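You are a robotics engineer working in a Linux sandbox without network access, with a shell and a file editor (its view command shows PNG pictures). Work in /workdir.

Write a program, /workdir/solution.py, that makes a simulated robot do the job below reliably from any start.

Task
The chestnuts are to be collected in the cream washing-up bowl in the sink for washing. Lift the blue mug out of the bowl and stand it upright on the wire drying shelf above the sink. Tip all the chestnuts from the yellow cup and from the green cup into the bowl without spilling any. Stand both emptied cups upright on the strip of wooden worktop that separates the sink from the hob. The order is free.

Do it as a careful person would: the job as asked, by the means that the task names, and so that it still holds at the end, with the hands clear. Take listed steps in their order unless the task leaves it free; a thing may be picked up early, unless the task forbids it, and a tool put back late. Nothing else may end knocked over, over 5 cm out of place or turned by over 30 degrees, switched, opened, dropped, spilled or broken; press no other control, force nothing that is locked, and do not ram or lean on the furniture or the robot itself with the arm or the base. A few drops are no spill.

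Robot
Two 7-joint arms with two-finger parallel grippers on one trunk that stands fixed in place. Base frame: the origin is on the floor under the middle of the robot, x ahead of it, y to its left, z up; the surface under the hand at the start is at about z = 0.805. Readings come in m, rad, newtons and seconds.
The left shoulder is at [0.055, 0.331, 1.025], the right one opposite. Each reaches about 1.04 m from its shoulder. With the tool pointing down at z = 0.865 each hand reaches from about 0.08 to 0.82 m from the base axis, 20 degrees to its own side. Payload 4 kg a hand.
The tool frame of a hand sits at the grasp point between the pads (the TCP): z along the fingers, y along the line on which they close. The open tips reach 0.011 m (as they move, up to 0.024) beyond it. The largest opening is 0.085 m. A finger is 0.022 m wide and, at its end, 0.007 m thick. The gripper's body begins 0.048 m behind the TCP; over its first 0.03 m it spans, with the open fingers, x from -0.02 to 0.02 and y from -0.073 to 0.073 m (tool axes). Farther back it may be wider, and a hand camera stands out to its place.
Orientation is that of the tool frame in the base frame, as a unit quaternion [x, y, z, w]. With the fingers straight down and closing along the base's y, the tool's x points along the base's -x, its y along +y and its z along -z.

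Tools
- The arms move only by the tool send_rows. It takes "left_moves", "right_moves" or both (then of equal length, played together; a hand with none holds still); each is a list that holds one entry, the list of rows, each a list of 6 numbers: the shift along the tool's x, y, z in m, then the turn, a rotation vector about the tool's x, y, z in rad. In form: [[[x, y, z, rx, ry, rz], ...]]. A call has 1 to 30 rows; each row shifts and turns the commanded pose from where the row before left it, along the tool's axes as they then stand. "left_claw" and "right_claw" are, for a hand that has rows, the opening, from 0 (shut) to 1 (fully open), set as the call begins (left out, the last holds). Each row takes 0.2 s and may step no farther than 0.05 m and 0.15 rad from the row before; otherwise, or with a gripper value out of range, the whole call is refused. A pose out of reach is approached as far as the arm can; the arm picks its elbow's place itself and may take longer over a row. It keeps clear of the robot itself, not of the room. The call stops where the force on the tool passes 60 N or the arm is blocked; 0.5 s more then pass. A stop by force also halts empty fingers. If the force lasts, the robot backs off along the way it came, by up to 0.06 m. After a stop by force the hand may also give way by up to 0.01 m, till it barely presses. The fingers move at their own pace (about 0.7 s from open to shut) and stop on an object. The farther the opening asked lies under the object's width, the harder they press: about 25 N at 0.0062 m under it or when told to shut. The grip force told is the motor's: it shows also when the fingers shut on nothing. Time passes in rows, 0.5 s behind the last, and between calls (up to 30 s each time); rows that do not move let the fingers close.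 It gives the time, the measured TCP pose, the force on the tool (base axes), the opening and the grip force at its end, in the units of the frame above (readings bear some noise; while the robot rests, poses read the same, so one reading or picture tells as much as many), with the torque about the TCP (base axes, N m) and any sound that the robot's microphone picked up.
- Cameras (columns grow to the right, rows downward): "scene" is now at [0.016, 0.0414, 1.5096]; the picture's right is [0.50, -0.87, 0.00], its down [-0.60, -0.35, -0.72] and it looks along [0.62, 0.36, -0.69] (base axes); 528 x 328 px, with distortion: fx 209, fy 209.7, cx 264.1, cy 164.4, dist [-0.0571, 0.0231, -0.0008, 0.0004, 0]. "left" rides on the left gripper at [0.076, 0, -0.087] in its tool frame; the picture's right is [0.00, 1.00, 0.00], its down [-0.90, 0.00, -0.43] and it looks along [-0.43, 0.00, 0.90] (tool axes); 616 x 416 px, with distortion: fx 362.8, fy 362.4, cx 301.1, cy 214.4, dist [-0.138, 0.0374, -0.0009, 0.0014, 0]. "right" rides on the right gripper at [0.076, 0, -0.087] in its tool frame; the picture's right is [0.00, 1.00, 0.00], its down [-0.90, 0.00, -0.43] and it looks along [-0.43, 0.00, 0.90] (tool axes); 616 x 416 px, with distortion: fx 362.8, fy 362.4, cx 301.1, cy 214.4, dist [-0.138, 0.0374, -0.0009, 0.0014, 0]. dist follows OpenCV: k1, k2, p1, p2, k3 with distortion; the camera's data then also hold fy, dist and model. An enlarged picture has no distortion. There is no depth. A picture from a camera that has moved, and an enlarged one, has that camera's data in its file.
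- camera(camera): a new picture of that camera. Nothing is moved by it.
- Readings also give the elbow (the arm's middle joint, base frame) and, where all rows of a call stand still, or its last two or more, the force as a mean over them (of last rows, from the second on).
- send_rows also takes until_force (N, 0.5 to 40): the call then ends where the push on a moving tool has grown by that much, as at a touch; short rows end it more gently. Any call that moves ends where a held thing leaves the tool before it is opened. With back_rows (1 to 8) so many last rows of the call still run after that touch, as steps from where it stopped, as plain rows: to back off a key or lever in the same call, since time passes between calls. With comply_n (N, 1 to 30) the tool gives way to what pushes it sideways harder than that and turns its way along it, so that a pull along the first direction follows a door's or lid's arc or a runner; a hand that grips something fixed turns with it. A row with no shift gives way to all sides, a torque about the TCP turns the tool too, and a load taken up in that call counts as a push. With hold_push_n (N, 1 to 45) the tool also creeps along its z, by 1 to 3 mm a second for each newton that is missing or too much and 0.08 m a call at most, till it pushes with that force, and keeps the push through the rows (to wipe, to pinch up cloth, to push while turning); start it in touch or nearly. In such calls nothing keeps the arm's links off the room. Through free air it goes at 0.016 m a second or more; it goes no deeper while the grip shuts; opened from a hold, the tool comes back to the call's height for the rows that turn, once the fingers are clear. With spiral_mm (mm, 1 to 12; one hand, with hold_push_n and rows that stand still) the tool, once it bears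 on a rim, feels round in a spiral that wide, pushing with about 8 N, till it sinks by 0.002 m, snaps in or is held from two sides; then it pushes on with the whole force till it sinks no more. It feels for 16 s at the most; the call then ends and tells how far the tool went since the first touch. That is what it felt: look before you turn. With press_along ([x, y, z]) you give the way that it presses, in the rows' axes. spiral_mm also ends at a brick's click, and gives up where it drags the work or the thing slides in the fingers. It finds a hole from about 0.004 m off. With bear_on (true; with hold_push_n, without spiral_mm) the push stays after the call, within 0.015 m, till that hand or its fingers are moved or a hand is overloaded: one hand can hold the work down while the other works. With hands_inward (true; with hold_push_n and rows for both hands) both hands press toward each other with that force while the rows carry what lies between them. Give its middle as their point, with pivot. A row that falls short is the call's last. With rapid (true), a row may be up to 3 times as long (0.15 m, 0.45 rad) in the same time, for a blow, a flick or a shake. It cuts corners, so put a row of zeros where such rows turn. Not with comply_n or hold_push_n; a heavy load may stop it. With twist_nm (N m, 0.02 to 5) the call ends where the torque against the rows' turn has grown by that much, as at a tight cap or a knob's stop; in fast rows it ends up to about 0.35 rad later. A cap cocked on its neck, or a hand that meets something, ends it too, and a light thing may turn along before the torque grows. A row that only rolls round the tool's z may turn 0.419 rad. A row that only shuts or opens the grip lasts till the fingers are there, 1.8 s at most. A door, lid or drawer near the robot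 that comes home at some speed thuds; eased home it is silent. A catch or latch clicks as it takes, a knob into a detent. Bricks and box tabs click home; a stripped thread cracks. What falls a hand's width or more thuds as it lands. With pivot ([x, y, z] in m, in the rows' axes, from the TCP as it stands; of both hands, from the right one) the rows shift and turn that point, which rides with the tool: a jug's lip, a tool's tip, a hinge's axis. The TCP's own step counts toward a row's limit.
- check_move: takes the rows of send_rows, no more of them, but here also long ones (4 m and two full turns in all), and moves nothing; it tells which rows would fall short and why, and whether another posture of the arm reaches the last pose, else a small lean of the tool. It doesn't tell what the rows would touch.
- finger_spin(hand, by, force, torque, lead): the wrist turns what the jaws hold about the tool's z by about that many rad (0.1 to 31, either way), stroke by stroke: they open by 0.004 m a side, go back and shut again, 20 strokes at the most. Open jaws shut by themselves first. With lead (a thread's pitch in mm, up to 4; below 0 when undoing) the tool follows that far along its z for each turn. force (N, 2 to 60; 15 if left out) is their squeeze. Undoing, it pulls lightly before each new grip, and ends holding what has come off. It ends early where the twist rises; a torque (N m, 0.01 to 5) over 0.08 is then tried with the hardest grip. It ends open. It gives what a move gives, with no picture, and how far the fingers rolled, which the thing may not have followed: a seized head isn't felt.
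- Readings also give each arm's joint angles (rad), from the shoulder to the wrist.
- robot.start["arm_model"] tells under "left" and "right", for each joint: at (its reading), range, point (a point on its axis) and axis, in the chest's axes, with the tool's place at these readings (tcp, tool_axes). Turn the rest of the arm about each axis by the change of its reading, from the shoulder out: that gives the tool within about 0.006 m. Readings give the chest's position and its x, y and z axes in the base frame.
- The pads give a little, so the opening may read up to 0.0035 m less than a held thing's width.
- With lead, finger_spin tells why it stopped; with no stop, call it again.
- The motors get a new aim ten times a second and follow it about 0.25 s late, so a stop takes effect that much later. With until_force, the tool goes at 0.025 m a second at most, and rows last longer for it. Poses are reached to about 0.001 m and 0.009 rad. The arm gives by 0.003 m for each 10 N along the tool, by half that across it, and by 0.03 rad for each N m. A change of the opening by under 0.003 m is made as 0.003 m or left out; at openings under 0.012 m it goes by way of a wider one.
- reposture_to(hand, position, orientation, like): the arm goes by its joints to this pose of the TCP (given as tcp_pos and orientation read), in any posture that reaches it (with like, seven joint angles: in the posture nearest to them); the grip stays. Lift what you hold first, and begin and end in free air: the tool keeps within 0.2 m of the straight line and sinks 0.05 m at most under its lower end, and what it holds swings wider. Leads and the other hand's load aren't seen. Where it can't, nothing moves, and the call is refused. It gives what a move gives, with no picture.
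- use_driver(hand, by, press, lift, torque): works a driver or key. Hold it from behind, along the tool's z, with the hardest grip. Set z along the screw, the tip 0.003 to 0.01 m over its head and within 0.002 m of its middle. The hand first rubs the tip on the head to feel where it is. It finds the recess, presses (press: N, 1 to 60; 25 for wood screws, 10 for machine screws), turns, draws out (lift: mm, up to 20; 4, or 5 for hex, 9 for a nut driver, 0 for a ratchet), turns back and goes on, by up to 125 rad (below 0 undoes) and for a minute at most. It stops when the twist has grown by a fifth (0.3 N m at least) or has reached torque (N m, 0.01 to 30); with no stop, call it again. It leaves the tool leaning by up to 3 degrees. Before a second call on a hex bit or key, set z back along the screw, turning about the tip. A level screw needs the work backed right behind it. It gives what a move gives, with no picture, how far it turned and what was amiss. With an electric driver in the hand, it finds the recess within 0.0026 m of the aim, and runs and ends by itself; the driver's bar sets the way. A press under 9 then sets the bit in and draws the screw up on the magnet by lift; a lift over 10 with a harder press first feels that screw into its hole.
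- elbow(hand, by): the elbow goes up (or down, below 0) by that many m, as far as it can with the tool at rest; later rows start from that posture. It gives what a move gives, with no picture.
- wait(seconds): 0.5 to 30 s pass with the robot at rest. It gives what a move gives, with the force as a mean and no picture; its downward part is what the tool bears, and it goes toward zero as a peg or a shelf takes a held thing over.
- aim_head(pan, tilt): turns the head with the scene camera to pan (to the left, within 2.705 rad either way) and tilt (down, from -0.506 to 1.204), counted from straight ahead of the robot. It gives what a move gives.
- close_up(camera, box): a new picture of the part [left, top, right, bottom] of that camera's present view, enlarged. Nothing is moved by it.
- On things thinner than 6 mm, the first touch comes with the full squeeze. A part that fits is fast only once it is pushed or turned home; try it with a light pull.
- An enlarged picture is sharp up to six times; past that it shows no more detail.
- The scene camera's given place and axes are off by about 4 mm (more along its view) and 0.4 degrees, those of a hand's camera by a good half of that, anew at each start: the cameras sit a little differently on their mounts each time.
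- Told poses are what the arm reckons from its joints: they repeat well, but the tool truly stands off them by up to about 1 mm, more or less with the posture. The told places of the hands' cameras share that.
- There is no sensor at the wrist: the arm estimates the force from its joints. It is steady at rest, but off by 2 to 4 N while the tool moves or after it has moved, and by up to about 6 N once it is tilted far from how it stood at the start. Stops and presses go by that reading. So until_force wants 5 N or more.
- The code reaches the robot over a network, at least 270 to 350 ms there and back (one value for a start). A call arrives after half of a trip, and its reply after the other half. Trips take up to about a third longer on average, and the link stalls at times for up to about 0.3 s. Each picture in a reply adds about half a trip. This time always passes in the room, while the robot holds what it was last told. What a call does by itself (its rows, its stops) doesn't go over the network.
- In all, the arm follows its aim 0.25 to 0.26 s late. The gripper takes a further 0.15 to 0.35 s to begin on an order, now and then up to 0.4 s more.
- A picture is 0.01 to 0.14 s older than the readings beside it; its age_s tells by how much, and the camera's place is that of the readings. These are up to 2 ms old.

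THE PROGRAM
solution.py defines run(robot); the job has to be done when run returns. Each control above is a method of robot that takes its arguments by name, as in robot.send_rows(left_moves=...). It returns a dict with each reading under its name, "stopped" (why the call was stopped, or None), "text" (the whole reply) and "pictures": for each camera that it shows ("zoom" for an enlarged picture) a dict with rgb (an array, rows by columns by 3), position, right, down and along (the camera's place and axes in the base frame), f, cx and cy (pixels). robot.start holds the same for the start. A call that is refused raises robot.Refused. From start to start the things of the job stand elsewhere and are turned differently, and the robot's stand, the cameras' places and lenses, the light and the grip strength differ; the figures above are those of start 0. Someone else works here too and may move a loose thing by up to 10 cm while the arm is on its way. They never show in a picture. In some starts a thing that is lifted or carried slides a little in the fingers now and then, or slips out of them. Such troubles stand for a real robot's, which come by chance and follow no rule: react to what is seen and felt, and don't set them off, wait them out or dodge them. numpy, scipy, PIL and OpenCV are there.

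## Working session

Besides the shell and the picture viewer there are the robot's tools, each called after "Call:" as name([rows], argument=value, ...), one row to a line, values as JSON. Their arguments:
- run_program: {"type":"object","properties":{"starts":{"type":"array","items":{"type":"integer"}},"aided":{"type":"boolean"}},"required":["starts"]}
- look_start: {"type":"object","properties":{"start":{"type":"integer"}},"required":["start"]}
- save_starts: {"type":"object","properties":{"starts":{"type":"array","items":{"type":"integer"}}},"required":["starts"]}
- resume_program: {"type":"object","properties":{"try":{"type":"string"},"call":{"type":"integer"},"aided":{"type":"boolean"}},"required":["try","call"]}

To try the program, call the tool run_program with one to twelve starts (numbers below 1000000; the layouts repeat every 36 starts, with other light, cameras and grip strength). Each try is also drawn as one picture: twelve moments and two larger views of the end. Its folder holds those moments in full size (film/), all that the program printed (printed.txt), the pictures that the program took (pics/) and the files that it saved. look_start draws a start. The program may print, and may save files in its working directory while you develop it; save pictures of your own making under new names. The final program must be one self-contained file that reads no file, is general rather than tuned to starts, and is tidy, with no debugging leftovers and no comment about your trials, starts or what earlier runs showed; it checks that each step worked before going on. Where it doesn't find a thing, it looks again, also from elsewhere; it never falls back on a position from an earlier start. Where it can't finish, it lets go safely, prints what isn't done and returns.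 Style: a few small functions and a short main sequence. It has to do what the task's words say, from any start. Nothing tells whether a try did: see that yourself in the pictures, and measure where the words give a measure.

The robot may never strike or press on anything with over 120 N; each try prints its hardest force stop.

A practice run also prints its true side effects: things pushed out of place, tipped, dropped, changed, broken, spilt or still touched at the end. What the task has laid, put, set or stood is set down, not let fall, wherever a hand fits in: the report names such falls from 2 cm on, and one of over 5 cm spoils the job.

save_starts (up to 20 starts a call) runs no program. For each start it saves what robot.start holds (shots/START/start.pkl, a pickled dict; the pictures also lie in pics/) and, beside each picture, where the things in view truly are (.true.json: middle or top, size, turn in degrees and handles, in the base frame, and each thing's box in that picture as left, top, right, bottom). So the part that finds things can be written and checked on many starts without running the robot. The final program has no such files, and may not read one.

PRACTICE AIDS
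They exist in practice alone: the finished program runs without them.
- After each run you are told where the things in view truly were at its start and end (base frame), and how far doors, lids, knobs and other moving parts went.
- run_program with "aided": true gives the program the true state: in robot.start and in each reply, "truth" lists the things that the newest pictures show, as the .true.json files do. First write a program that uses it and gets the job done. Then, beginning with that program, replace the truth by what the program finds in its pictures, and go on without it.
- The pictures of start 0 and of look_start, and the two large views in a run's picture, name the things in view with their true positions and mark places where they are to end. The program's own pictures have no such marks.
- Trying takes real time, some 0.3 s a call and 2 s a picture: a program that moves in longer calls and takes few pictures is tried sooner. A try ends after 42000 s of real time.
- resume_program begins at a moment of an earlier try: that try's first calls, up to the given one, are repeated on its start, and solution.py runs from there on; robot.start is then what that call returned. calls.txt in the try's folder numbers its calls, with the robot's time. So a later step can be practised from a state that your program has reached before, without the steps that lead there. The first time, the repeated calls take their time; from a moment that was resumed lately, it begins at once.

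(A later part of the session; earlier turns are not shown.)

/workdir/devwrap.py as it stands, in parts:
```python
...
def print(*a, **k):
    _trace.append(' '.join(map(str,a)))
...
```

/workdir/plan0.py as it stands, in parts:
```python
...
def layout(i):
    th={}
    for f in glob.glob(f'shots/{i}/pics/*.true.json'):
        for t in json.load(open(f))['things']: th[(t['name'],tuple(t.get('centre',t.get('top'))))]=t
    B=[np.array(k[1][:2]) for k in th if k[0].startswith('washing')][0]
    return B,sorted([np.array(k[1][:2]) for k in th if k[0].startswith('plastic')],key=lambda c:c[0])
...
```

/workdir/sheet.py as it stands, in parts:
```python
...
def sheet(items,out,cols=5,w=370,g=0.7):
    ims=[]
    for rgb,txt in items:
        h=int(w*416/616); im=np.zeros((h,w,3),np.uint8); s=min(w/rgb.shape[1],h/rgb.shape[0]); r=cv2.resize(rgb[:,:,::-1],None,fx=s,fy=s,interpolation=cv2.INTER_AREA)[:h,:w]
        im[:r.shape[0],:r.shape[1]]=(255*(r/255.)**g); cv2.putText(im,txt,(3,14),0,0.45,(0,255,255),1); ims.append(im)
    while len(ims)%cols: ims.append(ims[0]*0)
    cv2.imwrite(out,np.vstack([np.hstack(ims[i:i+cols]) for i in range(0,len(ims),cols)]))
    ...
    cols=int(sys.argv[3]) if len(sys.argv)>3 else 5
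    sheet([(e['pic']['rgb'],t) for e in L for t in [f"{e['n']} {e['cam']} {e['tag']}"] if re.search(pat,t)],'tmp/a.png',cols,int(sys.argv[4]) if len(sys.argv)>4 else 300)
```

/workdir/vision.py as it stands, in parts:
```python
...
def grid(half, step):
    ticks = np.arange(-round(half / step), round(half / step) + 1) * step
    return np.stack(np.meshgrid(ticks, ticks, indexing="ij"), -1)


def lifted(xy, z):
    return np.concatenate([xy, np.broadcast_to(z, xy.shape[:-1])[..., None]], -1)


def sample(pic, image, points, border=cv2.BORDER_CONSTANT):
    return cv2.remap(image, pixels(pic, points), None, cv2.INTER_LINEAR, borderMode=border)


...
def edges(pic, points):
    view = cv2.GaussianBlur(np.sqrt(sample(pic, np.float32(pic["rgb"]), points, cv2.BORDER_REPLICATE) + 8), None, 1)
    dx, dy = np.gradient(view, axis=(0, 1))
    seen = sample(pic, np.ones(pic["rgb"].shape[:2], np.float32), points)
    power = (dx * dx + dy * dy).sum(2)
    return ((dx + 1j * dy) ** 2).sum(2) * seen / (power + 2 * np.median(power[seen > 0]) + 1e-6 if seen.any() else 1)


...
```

```bash
cd /workdir; python3 - <<'E'
from vt import *
np.set_printoptions(precision=4)
s=pickle.load(open('runs/004_start1/shots.pkl','rb'))
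S=np.array([.85,.105])
pl=S+grid(.22,.0005)
v=sample(s['left5'],np.float32(s['left5']['rgb']),lifted(pl,1.038)).mean(2)
prof=v[320:380].mean(0); prof-=np.convolve(prof,np.ones(31)/31,'same'); ys=pl[0,:,1]-S[1]
m=np.abs(ys)<.12
P=np.arange(.013,.018,.00002); A=[np.abs((prof[m]*np.exp(2j*np.pi*ys[m]/p)).sum()) for p in P]; print(P[np.argmax(A)])
rows=[]
for d in ['006_start3','006_start26','006_start32','006_start6','006_start4','006_start20']:
    i=int(d.split('start')[1]); B,_=layout(i); L=pickle.load(open(f'runs/{d}/log.pkl','rb')); pic=L[1]['pic']
    pl=B+(.23,-.035)+grid(.27,.0015); v=sample(pic,np.float32(pic['rgb']),lifted(pl,1.038),cv2.BORDER_REPLICATE)
    g=np.log(v.mean(2)+10); g=g-cv2.GaussianBlur(g,None,4)
    w=g*np.exp(2j*np.pi*pl[...,1]/.0152); bl=lambda a:cv2.GaussianBlur(a,None,sigmaX=14,sigmaY=4)
    amp=np.hypot(bl(w.real),bl(w.imag))/np.sqrt(bl(g*g)+1e-4)
    e=edges(pic,lifted(pl,1.038)).real
    col=[v[::-1,::-1,::-1],np.dstack([amp[::-1,::-1]*350]*3),np.dstack([128+127*e[::-1,::-1]]*3)]
    rows.append(np.vstack(col))
cv2.imwrite('tmp/a.png',cv2.resize(np.hstack(rows).clip(0,255).astype(np.uint8),None,fx=.8,fy=.8,interpolation=cv2.INTER_AREA))
E
```

```text
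0.01565999999999989
```

View /workdir/tmp/a.png

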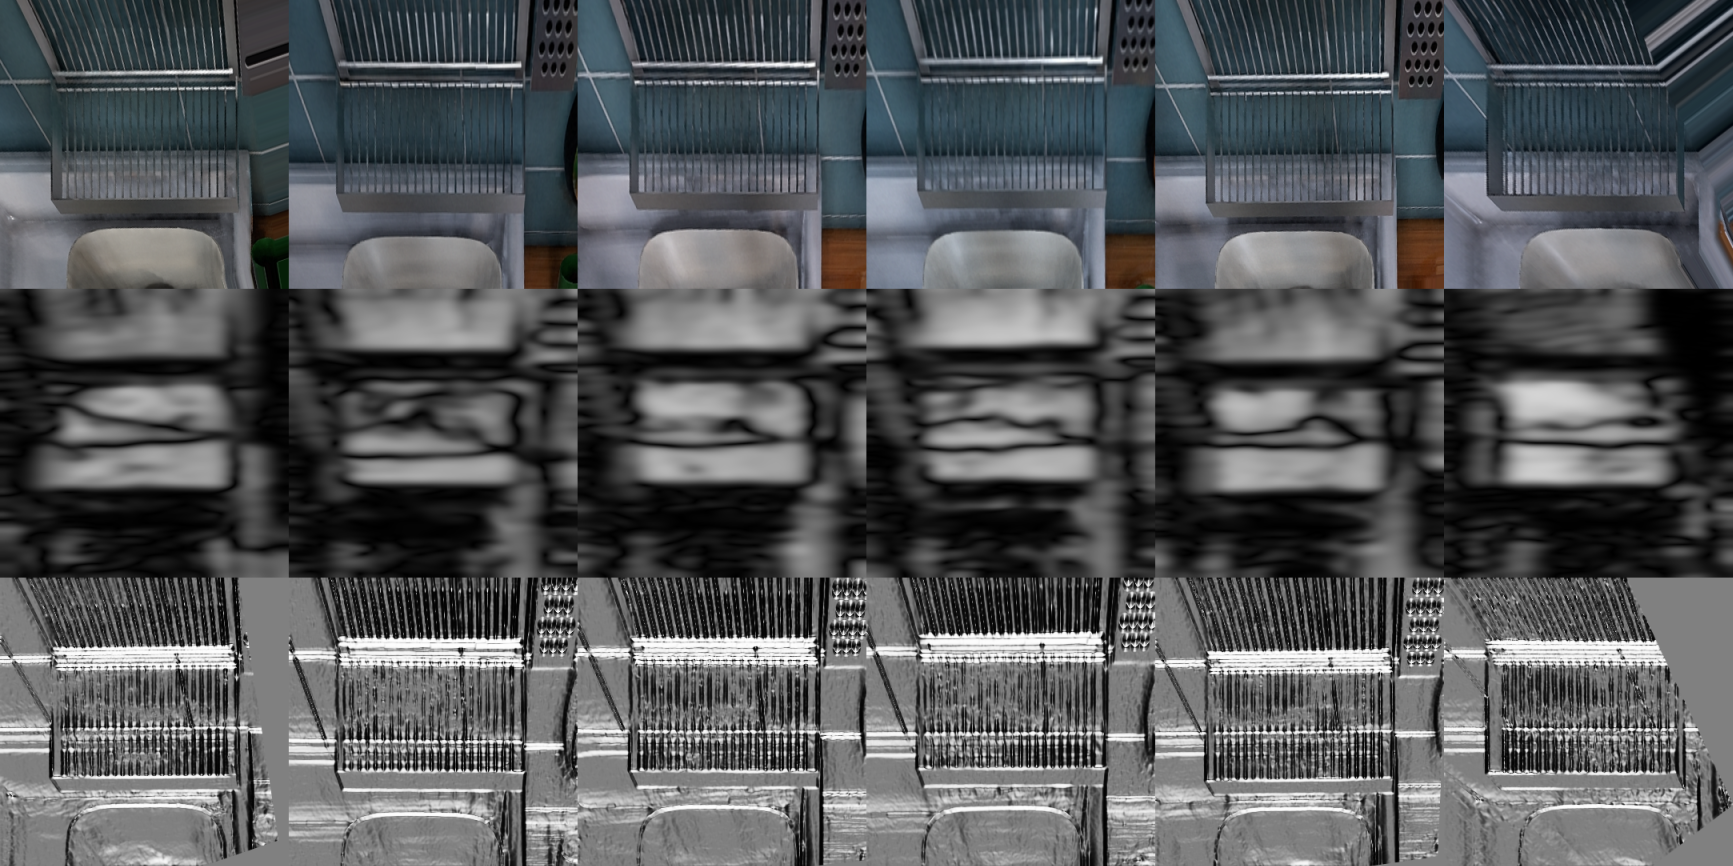

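```bash
cd /workdir && ls && cat motion.py
```

```text
aided_main.py
camlib.py
devwrap.py
explore_head.py
kin.py
motion.py
pics
plan0.py
runs
sheet.py
shots
slips.py
solution.py
start0
tmp
tr.py
vision.py
vt.py
import itertools

import cv2
import numpy as np
from scipy.spatial.transform import Rotation

TOP_Z, SINK_Z, BOWL_Z, SHELF_Z = 0.8, 0.93, 0.971, 1.038
CUP_H, CUP_R, MUG_H, MUG_R, MUG_Z = 0.1, 0.0365, 0.08, 0.043, 0.919
OUTWARD = {"left": 1, "right": -1}
HAND = np.array([(0, .047, .008, .011), (0, -.047, .008, .011), (0, .05, -.015, .014), (0, -.05, -.015, .014),
                 (0, .055, -.045, .02), (0, -.055, -.045, .02), (0, .05, -.075, .022), (0, -.05, -.075, .022),
                 (0, 0, -.075, .025), (0, 0, -.13, .045), (-.036, 0, -.1, .028), (.08, 0, -.098, .025),
                 (.06, .028, -.15, .025), (.06, -.028, -.15, .025), (0, 0, -.19, .04), (0, 0, -.25, .04)])


def unit(degrees):
    return np.stack([np.cos(np.radians(degrees)), np.sin(np.radians(degrees))], -1)


def frames(poses):
    poses = np.asarray(poses, float)
    flat = poses.reshape(-1, 6)
    out = np.tile(np.eye(4), (len(flat), 1, 1))
    out[:, :3, :3] = Rotation.from_euler("ZYZ", flat[:, 3:] * [1, -1, 1] + [0, 180, 180], degrees=True).as_matrix()
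    out[:, :3, 3] = flat[:, :3]
    return out.reshape(*poses.shape[:-1], 4, 4)


def backed(pose, by):
    return np.r_[pose[:3] - by * frames(pose)[:3, 2], pose[3:]]


def at_height(pose, z):
    return np.r_[pose[:2], z, pose[3:]]


def clearance(points, room):
    (sx, sy), (tx, ty) = room["shelf"], room["strip"]
    boxes = [((tx - .24, -9, 0), (9, 9, TOP_Z + .005)),
             ((tx - .25, ty + .09, 0), (9, ty + .14, SINK_Z)), ((tx - .25, ty + .09, 0), (tx - .19, 9, SINK_Z)),
             ((sx - .112, sy - .177, SHELF_Z - .023), (9, sy + .177, SHELF_Z)), ((sx + .11, -9, 0), (9, 9, 9)),
             ((sx + .05, -9, .95), (9, sy - .165, 1.35)), ((sx + .02, sy + .2, .95), (9, 9, 1.35)),
             ((-.3, -.1, 0), (.07, .1, 1.6))]
    gaps = [np.linalg.norm(np.maximum(np.subtract(low, points), points - high).clip(0), axis=-1) for low, high in boxes]
    xy, z = points[..., :2], points[..., 2]
    off = np.abs(xy - room["bowl"]) - (.07, .09)
    wall = np.linalg.norm(off.clip(0), axis=-1) + off.max(-1).clip(None, 0) - .072 + .2 * (BOWL_Z - z).clip(0)
    gaps.append(np.hypot((np.abs(wall) - .008).clip(0), (z - BOWL_Z - .004).clip(0)))
    for x, y, top in room["standing"]:
        gaps.append(np.hypot((np.linalg.norm(xy - (x, y), axis=-1) - .04).clip(0), (z - top).clip(0)))
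    return np.min(gaps, 0)


class Chain:
    def __init__(self, start, hand):
        model, chest = start["arm_model"][hand], np.array(start["chest position"])
        self.at, self.range = np.array(model["at"]), np.array(model["range"])
        self.points, self.axes = model["point"] + chest, np.array(model["axis"])
        self.axes /= np.linalg.norm(self.axes, axis=1, keepdims=True)
        self.tool = np.eye(4)
        self.tool[:3] = np.c_[np.transpose(model["tool_axes"]), model["tcp"] + chest]
        self.twists = np.zeros((7, 4, 4))
        self.twists[:, :3, :3] = np.cross(np.eye(3), self.axes[:, None])
        self.twists[:, :3, 3] = np.cross(self.points, self.axes)

    def forward(self, q):
        link, points, axes = np.tile(np.eye(4), (len(q), 1, 1)), [], []
        for angle, point, axis, twist in zip((q - self.at).T[..., None, None], self.points, self.axes, self.twists):
            points.append(link[:, :3, :3] @ point + link[:, :3, 3])
            axes.append(link[:, :3, :3] @ axis)
            link = link @ (np.eye(4) + np.sin(angle) * twist + (1 - np.cos(angle)) * (twist @ twist))
        return link @ self.tool, np.stack(points, 1), np.stack(axes, 1)

    def follow(self, q, goal, rounds):
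        for _ in range(rounds):
            tool, points, axes = self.forward(q)
            miss = np.c_[goal[:, :3, 3] - tool[:, :3, 3], .15 * np.cross(tool[:, :3, :3], goal[:, :3, :3], axis=1).sum(2)]
            jac = np.concatenate([np.cross(axes, tool[:, None, :3, 3] - points), .3 * axes], 2)
            square = jac.transpose(0, 2, 1) @ jac
            step = (jac @ np.linalg.solve(square + 1e-4 * np.eye(6), miss[..., None]))[..., 0]
            q = q + step / np.maximum(1, np.abs(step).max(1, keepdims=True) / .4)
        ease = np.sqrt(np.linalg.eigvalsh(square)[:, 0].clip(0))
        return q, np.where(np.linalg.norm(miss, axis=1) < .001, ease, 0)

    def margins(self, q, room):
        tool, points, _ = self.forward(q)
        hand = HAND[:, :3] @ tool[:, :3, :3].transpose(0, 2, 1) + tool[:, None, :3, 3]
        return np.c_[(clearance(hand, room) - HAND[:, 3]).min(1) / .015, (clearance(points[:, 2:6], room).min(1) - .05) / .04,
                     np.minimum(q - self.range[:, 0], self.range[:, 1] - q).min(1) / .15]


class Arm:
    def __init__(self, robot, hand):
        self.robot, self.hand, self.chain, self.reply = robot, hand, Chain(robot.start, hand), robot.start

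    def read(self, name):
        return np.array(self.reply[f"{self.hand}_{name}"])

    def pose(self):
        heading, tilt, roll = Rotation.from_quat(self.read("orientation")).as_euler("ZYZ", degrees=True)
        return np.r_[self.read("tcp_pos"), heading, 180 - tilt, roll % 360 - 180]

    def look(self):
        return self.robot.camera(camera=self.hand)["pictures"][self.hand]

    def posture(self, q):
        tool = self.chain.forward(np.array([q]))[0][0]
        self.reply = self.robot.reposture_to(hand=self.hand, position=tool[:3, 3].tolist(), like=list(map(float, q)),
                                             orientation=Rotation.from_matrix(tool[:3, :3]).as_quat().tolist())

    def park(self):
        self.posture([-1.0, -.2, 0, 1.5, 0, .9, 0])

    def send(self, rows, **options):
        self.reply = self.robot.send_rows(**{f"{self.hand}_moves": [rows]}, **options)
        return not self.reply["stopped"]

    def go(self, *poses, pace=.03, **options):
        path = [self.pose()]
        for pose in poses:
            change = pose - path[-1]
            change[3] = (change[3] + 180) % 360 - 180
            count = int(max(np.linalg.norm(change[:3]), np.abs(change[3:]).sum() / 180) / pace) + 1
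            path += list(np.linspace(path[-1], path[-1] + change, count + 1)[1:])
        tools = frames(path)
        steps = np.linalg.inv(tools[:-1]) @ tools[1:]
        rows = np.c_[steps[:, :3, 3], Rotation.from_matrix(steps[:, :3, :3]).as_rotvec()].tolist()
        return all(self.send(rows[i:i + 30], **options) for i in range(0, len(rows), 30))

    def grip(self, opening):
        self.send([[0] * 6], **{f"{self.hand}_claw": opening})

    def rate(self, routes, room, from_here):
        chain, now = self.chain, self.read("joint angles")
        routes = np.array(routes)
        tools = frames(routes)
        wrists = tools[..., :3, 3] - .31 * tools[..., :3, 2] - chain.points[1]
        routes, wrists = (a[(np.abs(np.linalg.norm(wrists, axis=-1) - .49) < .243).all(1)] for a in (routes, wrists))
        if not len(routes):
            return -np.inf, self, None, None
        if from_here:
            q, margins = np.tile(now, (len(routes), 1)), []
        else:
            swing = np.repeat([-.8, 0, .8], len(routes))
            routes, wrists = np.tile(routes, (3, 1, 1)), np.tile(wrists[:, 0], (3, 1))
            q = np.tile([0, .4, 0, 1.5, 0, .9, 0], (len(routes), 1))
            q[:, 0], q[:, 2] = swing - OUTWARD[self.hand] * np.arctan2(wrists[:, 1], wrists[:, 0]), swing
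            q = (chain.follow(q, frames(routes[:, 0]), 25)[0] + np.pi) % (2 * np.pi) - np.pi
            margins = [chain.margins(now + share * (q - now), room) for share in (.25, .5, .75, 1)]
        first = q
        for leg in range(routes.shape[1] - 1):
            for share in np.linspace(.2, 1, 5):
                q, ease = chain.follow(q, frames(routes[:, leg] * (1 - share) + routes[:, leg + 1] * share), 4)
                margins += [chain.margins(q, room), ease[:, None] / .03]
        margins = np.concatenate(margins, 1)
        score = -np.log(np.exp(-3 * margins).sum(1)) / 3
        best = score.argmax()
        print(self.hand, len(routes), 'score', round(score[best], 2), 'min', round(margins[best].min(), 2), routes[best, 2].round(3).tolist(), routes[best, -1].round(3).tolist(), first[best].round(2))
        return score[best], self, routes[best], first[best]


def choose(arms, routes, room, from_here=False):
    return max((arm.rate(routes, room, from_here) for arm in arms), key=lambda plan: plan[0])[1:]


def approach(grasp):
    before = backed(grasp, .09)
    return [at_height(before, 1.13), before, grasp]


def mug_routes(mug, handle, shelf):
    for heading, tilt, side, there, shift in itertools.product(range(-90, 91, 15), (25, 33, 41), (-90, 90), range(-60, 61, 30), (-.06, 0, .06)):
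        if unit(heading + side) @ unit(handle) < .4:
            grasp = np.r_[mug + .037 * unit(heading + side), MUG_Z - .018, heading, tilt, 0]
            place = np.r_[shelf + (-.03, shift) + .037 * unit(there + side), SHELF_Z + MUG_H - .018, there, tilt, 0]
            yield approach(grasp) + [at_height(grasp, 1.14), at_height(place, 1.14), place]


def pour_routes(lifted, bowl):
    for heading, roll, short in itertools.product(range(-90, 111, 20), (-155, 155), (-.02, .03)):
        if abs(heading - lifted[3]) <= 100:
            over = np.r_[bowl - (.015, 0) - short * unit(heading), lifted[2], heading, lifted[4], 0]
            yield [lifted, over, np.r_[over[:2], 1.06, heading, 135 - lifted[4], roll]]


def cup_routes(cup, bowl):
    for heading, tilt in itertools.product(range(-120, 151, 15), (45, 57)):
        grasp = np.r_[cup, TOP_Z + CUP_H - .028, heading, tilt, 0]
        for pour in pour_routes(at_height(grasp, 1.08), bowl):
            yield approach(grasp) + pour
```

```bash
cd /workdir && cat vision.py && echo ------- && cat vt.py && echo ------- && cat aided_main.py && echo ------- && cat devwrap.py && echo ---- && cat sheet.py tr.py slips.py plan0.py
```

```text
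def pixels(pic, points):
    local = (points - pic["position"]) @ np.array([pic["right"], pic["down"], pic["along"]]).T
    x, y = np.moveaxis(local[..., :2] / local[..., 2:].clip(1e-3), -1, 0).clip(-1.6, 1.6)
    k1, k2, p1, p2, k3 = pic.get("dist", np.zeros(5))
    r = x * x + y * y
    radial = 1 + r * (k1 + r * (k2 + r * k3))
    x, y = x * radial + 2 * p1 * x * y + p2 * (r + 2 * x * x), y * radial + p1 * (r + 2 * y * y) + 2 * p2 * x * y
    return np.stack([pic["cx"] + pic["f"] * x, pic["cy"] + pic.get("fy", pic["f"]) * y], -1).astype(np.float32)


def grid(half, step):
    ticks = np.arange(-round(half / step), round(half / step) + 1) * step
    return np.stack(np.meshgrid(ticks, ticks, indexing="ij"), -1)


def lifted(xy, z):
    return np.concatenate([xy, np.broadcast_to(z, xy.shape[:-1])[..., None]], -1)


def sample(pic, image, points, border=cv2.BORDER_CONSTANT):
    return cv2.remap(image, pixels(pic, points), None, cv2.INTER_LINEAR, borderMode=border)


COLOURS = {"yellow": (43, 70, .45), "green": (85, 165, .3), "blue": (212, 255, .45), "wood": (8, 38, .4)}


def colour_mask(pic, colour):
    hue, saturation, _ = cv2.split(cv2.cvtColor(cv2.GaussianBlur(pic["rgb"] / np.float32(255), None, 1), cv2.COLOR_RGB2HSV))
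    low, high, least = COLOURS[colour]
    return np.float32((hue > low) & (hue < high) & (saturation > least) & (cv2.blur(pic["rgb"], (3, 3)).max(2) > 14))


def edges(pic, points):
    view = cv2.GaussianBlur(np.sqrt(sample(pic, np.float32(pic["rgb"]), points, cv2.BORDER_REPLICATE) + 8), None, 1)
    dx, dy = np.gradient(view, axis=(0, 1))
    seen = sample(pic, np.ones(pic["rgb"].shape[:2], np.float32), points)
    power = (dx * dx + dy * dy).sum(2)
    return ((dx + 1j * dy) ** 2).sum(2) * seen / (power + 2 * np.median(power[seen > 0]) + 1e-6 if seen.any() else 1)


def match(field, template):
    return fftconvolve(field, np.conj(template[::-1, ::-1]) / np.abs(template).sum(), "same").real


def outline(distance, step):
    dx, dy = np.gradient(distance, step)
    return (dx + 1j * dy) ** 2 * np.exp(-(distance / step) ** 2)


def peak(score, places, allowed=True):
    best = np.unravel_index(np.where(allowed, score, -1).argmax(), score.shape)
    return places[best], score[best]


def bowl_wall(xy):
    off = np.abs(xy) - (.07, .09)
    return np.linalg.norm(off.clip(0), axis=-1) + off.max(-1).clip(None, 0) - .078


def find_bowl(pic, near, reach, step=.003):
    places = near + grid(reach + .2, step)
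    field = edges(pic, lifted(places, BOWL_Z))
    return peak(match(field, outline(bowl_wall(grid(.2, step)), step)), places)


def find_rim(pic, near, reach, z, radius, step):
    places = near + grid(reach + radius, step)
    ring = outline(np.linalg.norm(grid(radius + 3 * step, step), axis=-1) - radius, step)
    return peak(match(edges(pic, lifted(places, z)), ring), places, np.linalg.norm(places - near, axis=-1) < reach)


def find_body(pic, colour, near, reach, heights, step=.004):
    places, mask = near + grid(reach + .04, step), colour_mask(pic, colour)
    disc = np.float32(np.linalg.norm(grid(.03, step), axis=-1) < .03)
    return peak(np.mean([match(sample(pic, mask, lifted(places, z)), disc) for z in heights], 0), places, np.linalg.norm(places - near, axis=-1) < reach)


def find_shelf(pic, near, reach, step=.002):
    places = near + grid(reach + .22, step)
    x, y = np.moveaxis(grid(.22, step), -1, 0)
    wires = (np.abs(x + .02) < .08) * np.where(np.abs(y) < .177, 1., -1.) * (np.abs(y) < .22)
    front = (np.abs(x + .12) < .02) * (np.abs(y) < .177)
    return peak(match(edges(pic, lifted(places, SHELF_Z)), 2 * front - wires), places, np.abs(places - near).max(-1) < reach)


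def find_strip(pic, near, reach, step=.004):
    places = near + grid(reach + .24, step)
    x, y = np.moveaxis(grid(.24, step), -1, 0)
    hob = (x > -.18) & (x < 0) & (y < -.087) & (y > -.2)
    wood = (x > -.225) & (x < 0) & (y < -.03) & (y > -.2) & ~hob
    dark = np.float32(cv2.blur(pic["rgb"], (3, 3)).max(2) < .35 * np.percentile(pic["rgb"].max(2), 80))
    points = lifted(places, TOP_Z)
    score = match(sample(pic, dark, points), 1. * hob) * match(sample(pic, colour_mask(pic, "wood"), points), 1. * wood)
    return peak(score, places, np.abs(places - near).max(-1) < reach)
-------
import pickle,glob,sys,json,numpy as np
np.set_printoptions(precision=0,suppress=True,linewidth=220)
from scipy.signal import fftconvolve
exec(open('motion.py').read()); exec(open('vision.py').read())
from plan0 import layout
np.set_printoptions(precision=0,suppress=True,linewidth=220)
def f(r,t): return f"{(r[0]-t)*1000} {r[1]:.2f}"
def test(name,pic,B,cups):
    mid=np.array([.55,.2])
    b=find_bowl(pic,mid,.5)
    msg=f"{name} bowl {f(b,B)} shelf {f(find_shelf(pic,B+(.23,-.035),.15),B+(.23,-.035))} strip {f(find_strip(pic,mid,.55),B+(-.02,-.31))}"
    for c,col in zip(cups,['yellow','green']):
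        r=find_body(pic,col,np.array([.55,0]),.55,(.81,.84,.87,.9)); msg+=f" {col[0]} {f(r,c)} rim {f(find_rim(pic,r[0],.03,.9,CUP_R,.002),c)}"
    r=find_body(pic,'blue',B,.12,(.85,.87)); msg+=f" mug {f(r,B)} rim {f(find_rim(pic,r[0],.06,.919,.041,.002),B)}"
    print(msg)
if __name__=='__main__':
    for d in sorted(glob.glob('runs/00[56]_*')):
        i=int(d.split('start')[1]); B,cups=layout(i)
        test(d[5:],pickle.load(open(d+'/log.pkl','rb'))[0]['pic'],B,cups)
    for i in range(0,36,2):
        B,cups=layout(i); test(str(i),pickle.load(open(f'shots/{i}/start.pkl','rb'))['pictures']['scene'],B,cups)
-------


def truths(robot):
    return robot.camera(camera='scene')['truth']
def named(things, name):
    return [np.array(t['centre'][:2]) for t in things if t['name'] == name]

def run(robot):
    arms = [Arm(robot, h) for h in OUTWARD]
    for a in arms: a.park()
    B = named(robot.start['truth'], 'washing up bowl')[0]
    room = dict(bowl=B, shelf=B + (.23, -.035), strip=B + (-.02, -.31), standing=[])
    aim = B + (0.03, -.12)
    robot.aim_head(pan=float(np.arctan2(aim[1], aim[0])), tilt=float(np.arctan2(.58, np.linalg.norm(aim))))
    robot.tag = 'survey'
    T = truths(robot)
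    robot.close_up(camera='scene', box=[132, 40, 330, 164])
    robot.close_up(camera='scene', box=[164, 110, 364, 240])
    mug = named(T, 'enamel mug')[0] + (0, .016)
    arm, route, q = choose(arms, list(mug_routes(mug, -90, room['shelf'])), room)
    arm.posture(q); arm.grip(.5); robot.tag = 'mug hover'; arm.look()
    arm.go(route[1]); robot.tag = 'mug before'; arm.look()
    arm.go(route[2], pace=.015); robot.tag = 'mug at'; arm.look()
    arm.grip(0); robot.tag = 'mug gripped'; arm.look()
    arm.go(route[3], pace=.02); robot.tag = 'mug lifted'; arm.look()
    arm.go(route[4], at_height(route[5], route[5][2] + .015), pace=.02); robot.tag = 'mug over'; arm.look(); truths(robot)
    arm.go(at_height(route[5], route[5][2] - .015), pace=.002, until_force=6)
    arm.grip(.45); robot.tag = 'mug placed'; arm.look()
    arm.go(backed(arm.pose(), .08), pace=.015); robot.tag = 'mug left'; arm.look()
    arm.park()
    for k in range(2):
        robot.tag = 'cups'
        cups = sorted(named(truths(robot), 'plastic cup'), key=lambda c: c[0])
        room['standing'] = [(*cups[1 - k], .9)]
        arm, route, q = choose(arms, list(cup_routes(cups[k], B)), room)
        arm.posture(q); arm.grip(1); robot.tag = 'cup hover'; arm.look()
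        arm.go(route[1]); robot.tag = 'cup before'; arm.look()
        arm.go(route[2], pace=.015); robot.tag = 'cup at'; arm.look()
        arm.grip(0); robot.tag = 'cup gripped'; arm.look()
        arm.go(route[3], pace=.02); robot.tag = 'cup lifted'; arm.look(); truths(robot)
        arm.go(route[4], pace=.02); robot.tag = 'cup over'; arm.look()
        for s in (.8, 1):
            arm.go(route[4] * (1 - s) + route[5] * s, pace=.02); robot.tag = f'cup pour {s}'; arm.look()
        truths(robot)
        arm.go(route[4], pace=.03); robot.tag = 'cup poured'; arm.look()
        arm.go(route[3], at_height(route[2], route[2][2] + .015), pace=.02)
        arm.go(at_height(route[2], route[2][2] - .015), pace=.002, until_force=6)
        arm.grip(1); robot.tag = 'cup placed'; arm.look()
        arm.go(route[1], pace=.015); robot.tag = 'cup left'; arm.look()
        arm.go(route[0]); arm.park()
    robot.tag = 'end'; truths(robot); robot.close_up(camera='scene', box=[132, 60, 380, 240])
-------


# ---- development recorder
import pickle as _pickle, time as _time
np.set_printoptions(precision=3, suppress=True, linewidth=220)
_trace=[]
_print=print
def print(*a, **k):
    _trace.append(' '.join(map(str,a)))
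class _Rec:
    def __init__(s, r): s._r=r; s.start=r.start; s.Refused=r.Refused; s.log=[]; s.n=0; s.last=r.start; s.tag=''
    def __getattr__(s, name):
        f=getattr(s._r,name)
        def call(**kw):
            out=f(**kw); s.n+=1
            if 'clock' in out: s.last=out
            for c,p in (out.get('pictures') or {}).items():
                s.log.append(dict(n=s.n,cam=c,pic=p,truth=out.get('truth'),tag=s.tag,state={k:v for k,v in s.last.items() if k not in('pictures','text','truth','arm_model')}))
            if name in('send_rows','reposture_to','wait'):
                h=kw.get('hand') or ('left' if 'left_moves' in kw else 'right')
                extra={k:v for k,v in out.items() if not k.startswith(('left','right','chest','head','text','clock','stopped','truth','pictures'))}
                print(f"  #{s.n} {out['clock']} {name[:4]} {h[0]} {np.array(out[h+'_tcp_pos'])} w{out[h+'_grip_width']} g{out[h+'_gripper_force']} F{out[h+'_wrist_force']} q{np.array(out[h+'_joint angles']).round(2)}", (out['stopped'] or '')[:130], extra or '')
            return out
        return call
_run=run
def run(robot):
    r=_Rec(robot)
    try: _run(r)
    finally:
        _pickle.dump(r.log,open('log.pkl','wb')); open('trace.txt','w').write('\n'.join(_trace)+'\n')
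----
import sys,pickle,cv2,numpy as np,re
def sheet(items,out,cols=5,w=370,g=0.7):
    ims=[]
    for rgb,txt in items:
        h=int(w*416/616); im=np.zeros((h,w,3),np.uint8); s=min(w/rgb.shape[1],h/rgb.shape[0]); r=cv2.resize(rgb[:,:,::-1],None,fx=s,fy=s,interpolation=cv2.INTER_AREA)[:h,:w]
        im[:r.shape[0],:r.shape[1]]=(255*(r/255.)**g); cv2.putText(im,txt,(3,14),0,0.45,(0,255,255),1); ims.append(im)
    while len(ims)%cols: ims.append(ims[0]*0)
    cv2.imwrite(out,np.vstack([np.hstack(ims[i:i+cols]) for i in range(0,len(ims),cols)]))
if __name__=='__main__':
    L=pickle.load(open(sys.argv[1]+'/log.pkl','rb')); pat=sys.argv[2] if len(sys.argv)>2 else '.'
    cols=int(sys.argv[3]) if len(sys.argv)>3 else 5
    sheet([(e['pic']['rgb'],t) for e in L for t in [f"{e['n']} {e['cam']} {e['tag']}"] if re.search(pat,t)],'tmp/a.png',cols,int(sys.argv[4]) if len(sys.argv)>4 else 300)
import sys,pickle,re
d=sys.argv[1]; a=int(sys.argv[2]); b=int(sys.argv[3])
L={e['n']:e for e in pickle.load(open(d+'/log.pkl','rb'))}
out=[];n=0
for l in open(d+'/trace.txt'):
    m=re.match(r'\s+#(\d+)',l)
    if m: n=int(m.group(1))
    if a<=n<=b: out.append((n,re.sub(r' q\[.*?\]','',l.rstrip())[:230]))
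prev=None
for n,e in L.items():
    if a<=n<=b and e['truth']:
        t=[(x['name'][:3],x['centre'],x.get('tilt')) for x in e['truth'] if x['name'] in('plastic cup','enamel mug') and (len(sys.argv)<5 or x['name'][:3]==sys.argv[4])]
        if t!=prev: out.append((n,f"     pic{n} {e['tag']} {t}"))
        prev=t
for n,l in sorted(out,key=lambda x:x[0]): print(l)
import sys,pickle,numpy as np
from scipy.spatial.transform import Rotation as Rot
np.set_printoptions(precision=0,suppress=True,linewidth=220)
for d in sys.argv[1:]:
    L=pickle.load(open(d+'/log.pkl','rb')); msg=d[5:]+': '; ref=None
    for e in L:
        if e['cam'] not in('left','right') or not e['truth']: continue
        h=e['cam']; s=e['state']
        if s[h+'_gripper_force']<5: ref=None; continue
        p=np.array(s[h+'_tcp_pos']); R=Rot.from_quat(s[h+'_orientation'])
        c=[t for t in e['truth'] if t['name'] in('plastic cup','enamel mug') and np.linalg.norm(t['centre']-p)<0.09]
        if not c: msg+=f" [{e['n']} gone]"; continue
        t=c[0]; rel=R.inv().apply(t['centre']-p)*1000
        if ref is None: ref=rel; msg+=f"\n   {t['name'][:3]} w{s[h+'_grip_width']} g{s[h+'_gripper_force']} rel{rel}"
        elif np.linalg.norm(rel-ref)>2.5 or ('pour ' not in e['tag'] and t['tilt']>2): msg+=f" [{e['n']} {rel-ref} t{t['tilt']} w{s[h+'_grip_width']}]"
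    print(msg)
import numpy as np, pickle, json, glob, itertools, time
from scipy.spatial.transform import Rotation
np.set_printoptions(precision=3,suppress=True,linewidth=200)
def frames(poses):
    poses=np.asarray(poses,float); flat=poses.reshape(-1,6)
    T=np.tile(np.eye(4),(len(flat),1,1))
    T[:,:3,:3]=Rotation.from_euler('ZYZ',flat[:,3:]*[1,-1,1]+[0,180,180],degrees=True).as_matrix()
    T[:,:3,3]=flat[:,:3]
    return T.reshape(*poses.shape[:-1],4,4)
class Chain:
    def __init__(s,start,hand):
        m=start['arm_model'][hand]; c=np.array(start['chest position'])
        s.at=np.array(m['at']); s.rng=np.array(m['range'])
        s.pt=np.array(m['point'])+c; s.ax=np.array(m['axis']); s.ax/=np.linalg.norm(s.ax,axis=1)[:,None]
        s.T0=np.eye(4); s.T0[:3,:3]=Rotation.from_matrix(np.array(m['tool_axes']).T).as_matrix(); s.T0[:3,3]=m['tcp']+c
        s.K=np.zeros((7,4,4))
        for i in range(7):
            s.K[i,:3,:3]=np.cross(np.eye(3),s.ax[i]); s.K[i,:3,3]=np.cross(s.pt[i],s.ax[i])
    def fk(s,q):
        T=np.tile(np.eye(4),(len(q),1,1)); P=[];A=[]
        for i in range(7):
            P.append(T[:,:3,:3]@s.pt[i]+T[:,:3,3]); A.append(T[:,:3,:3]@s.ax[i])
            a=(q[:,i]-s.at[i])[:,None,None]
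            T=T@(np.eye(4)+np.sin(a)*s.K[i]+(1-np.cos(a))*(s.K[i]@s.K[i]))
        return T@s.T0,np.stack(P,1),np.stack(A,1)
    def ik(s,q,G,n):
        for _ in range(n):
            T,P,A=s.fk(q)
            e=np.c_[G[:,:3,3]-T[:,:3,3],0.15*np.cross(T[:,:3,:3],G[:,:3,:3],axis=1).sum(2)]
            J=np.concatenate([np.cross(A,T[:,None,:3,3]-P),0.3*A],2)
            JJ=J.transpose(0,2,1)@J
            dq=(J@np.linalg.solve(JJ+1e-4*np.eye(6),e[...,None]))[...,0]
            q=q+dq*np.minimum(1,0.4/np.abs(dq).max(1,keepdims=True).clip(1e-9))
        return q,P,np.linalg.norm(e,axis=1),np.sqrt(np.linalg.eigvalsh(JJ)[:,0].clip(0))
HAND=np.array([(0,.047,.008,.011),(0,-.047,.008,.011),(0,.05,-.015,.014),(0,-.05,-.015,.014),(0,.055,-.045,.02),(0,-.055,-.045,.02),(0,.05,-.075,.022),(0,-.05,-.075,.022),(0,0,-.075,.025),(0,0,-.13,.045),(-.036,0,-.1,.028),(.08,0,-.098,.025),(.06,.028,-.15,.025),(.06,-.028,-.15,.025),(0,0,-.19,.04),(0,0,-.25,.04)])
def clearance(X,B,bowl,cups):
    bx,by=B
    boxes=[((bx-.255,-9,0),(9,9,.805)),((bx-.27,by-.22,0),(9,by-.17,.93)),((bx-.27,by-.22,0),(bx-.21,by+.55,.93)),((bx+.118,by-.212,1.015),(9,by+.142,1.04)),((bx+.34,-9,0),(9,9,9)),((bx+.28,-9,.95),(9,by-.2,1.35)),((bx+.25,by+.17,.95),(9,9,1.35)),((-.3,-.1,0),(.07,.1,1.6)),((-.3,-.6,0),(.17,.6,.76))]
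    d=[np.linalg.norm(np.maximum(np.maximum(np.array(lo)-X,X-np.array(hi)),0),axis=-1) for lo,hi in boxes]
    o=np.abs(X[...,:2]-bowl)-[.07,.09]
    wall=np.linalg.norm(o.clip(0),axis=-1)+o.max(-1).clip(None,0)-0.072+0.2*(0.975-X[...,2]).clip(0)
    d.append(np.hypot((np.abs(wall)-.008).clip(0),(X[...,2]-.975).clip(0)))
    for c in cups: d.append(np.hypot((np.linalg.norm(X[...,:2]-c,axis=-1)-.037).clip(0),(X[...,2]-.9).clip(0)))
    return np.min(d,0)
def rate(ch,hand,routes,seeds,room,n=6):
    routes=np.array(routes,float); s=np.linspace(0,1,n+1)[1:,None]
    path=np.concatenate([routes[:,:1]]+[routes[:,i:i+1]*(1-s)+routes[:,i+1:i+2]*s for i in range(routes.shape[1]-1)],1)
    G=frames(path); q=seeds; out=[]
    for k in range(G.shape[1]):
        q,P,e,sv=ch.ik(q,G[:,k],25 if k==0 else 4)
        if k==0: q=(q+np.pi)%(2*np.pi)-np.pi; q0=q
        Xh=(G[:,k,None,:3,:3]@HAND[:,:3,None])[...,0]+G[:,k,None,:3,3]
        ch_=(clearance(Xh,*room)-HAND[:,3]).min(1)
        Xa=np.stack([P[:,2],P[:,3],(P[:,3]+P[:,4])/2,P[:,4],P[:,5]],1)
        ca=(clearance(Xa,*room)-0.05).min(1)
        jm=np.minimum(q-ch.rng[:,0],ch.rng[:,1]-q).min(1)
        out.append(np.c_[ch_,ca,jm,sv,e,P[:,3,2]])
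    out=np.array(out)
    return q0,np.c_[out[...,:4].min(0),out[...,4].max(0),out[...,5].min(0)]
def seeds_for(hand,routes,sw):
    G=frames(np.array(routes)[:,0]); w=G[:,:3,3]-0.31*G[:,:3,2]
    sgn=-1 if hand=='left' else 1
    az=np.arctan2(w[:,1]+sgn*0.33,w[:,0]-0.06)
    q=np.tile([0,0.4,0,1.5,0,0.9,0.],(len(w),1)); q[:,0]=sgn*(az+sw); q[:,2]=sgn*sw
    return q
def layout(i):
    th={}
    for f in glob.glob(f'shots/{i}/pics/*.true.json'):
        for t in json.load(open(f))['things']: th[(t['name'],tuple(t.get('centre',t.get('top'))))]=t
    B=[np.array(k[1][:2]) for k in th if k[0].startswith('washing')][0]
    return B,sorted([np.array(k[1][:2]) for k in th if k[0].startswith('plastic')],key=lambda c:c[0])
def cup_routes(c,bowl):
    R=[];K=[]
    for h,t,ph,roll in itertools.product(range(-120,151,15),(40,50,60),range(-90,91,20),(-155,155)):
        g=np.array([*c,.872,h,t,0]); back=np.r_[-frames(g)[:3,2]*0.1,0,0,0]
        hov=g+back; hov[2]=1.1; up=g.copy(); up[2]=1.08
        d=np.array([np.cos(np.radians(ph)),np.sin(np.radians(ph))])*0.02
        over=np.array([*(bowl+d+[-0.02,0]),1.08,ph,t,0]); 
        if abs(ph-h)>100: continue
        pour=np.array([*over[:2],1.06,ph,132-t,roll])
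        R.append([hov,g+back,g,up,over,pour]);K.append((h,t,ph,roll))
    return np.array(R),np.array(K)
def score(o): return np.min([o[:,0]/0.015,o[:,1]/0.04,o[:,2]/0.15,o[:,3]/0.03,np.where(o[:,4]<1e-3,9,-1)],0)
if __name__=='__main__':
    for i in range(36):
        st=pickle.load(open(f'shots/{i}/start.pkl','rb')); B,cups=layout(i)
        for j,c in enumerate(cups):
            R,K=cup_routes(c,B); room=(B,B,[cups[1-j]]); msg=f'{i} B{B} c{c-B}'
            G=frames(R); 
            for hand in ['right','left']:
                ch=Chain(st,hand); w=np.linalg.norm(G[...,:3,3]-0.31*G[...,:3,2]-ch.pt[1],axis=-1); ok=((w>0.25)&(w<0.73)).all(1)
                Xh=(G[:,2,None,:3,:3]@HAND[:,:3,None])[...,0]+G[:,2,None,:3,3]; ok&=(clearance(Xh,*room)-HAND[:,3]).min(1)>0.003
                if not ok.any(): msg+=f' | {hand[0]} none'; continue
                RR=np.concatenate([R[ok]]*3); KK=np.concatenate([K[ok]]*3); sw=np.repeat([-0.8,0,0.8],ok.sum())
                q0,o=rate(ch,hand,RR,seeds_for(hand,RR,sw),room,4); s=score(o); b=s.argmax()
                msg+=f' | {hand[0]} n={(s>0.7).sum()} s={s[b]:.2f} {KK[b]} sw{sw[b]} {o[b,:4]}'
            print(msg,flush=True)
```

```bash
cd /workdir && python3 - <<'E'
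import pickle,glob,cv2,numpy as np
from sheet import sheet
items=[]
for d in sorted(glob.glob('runs/00[56]_*')):
    L=pickle.load(open(d+'/log.pkl','rb'))
    items.append((L[0]['pic']['rgb'],d[5:]))
sheet(items,'tmp/a.png',3,528,0.8)
E
```

```text
(no output)
```

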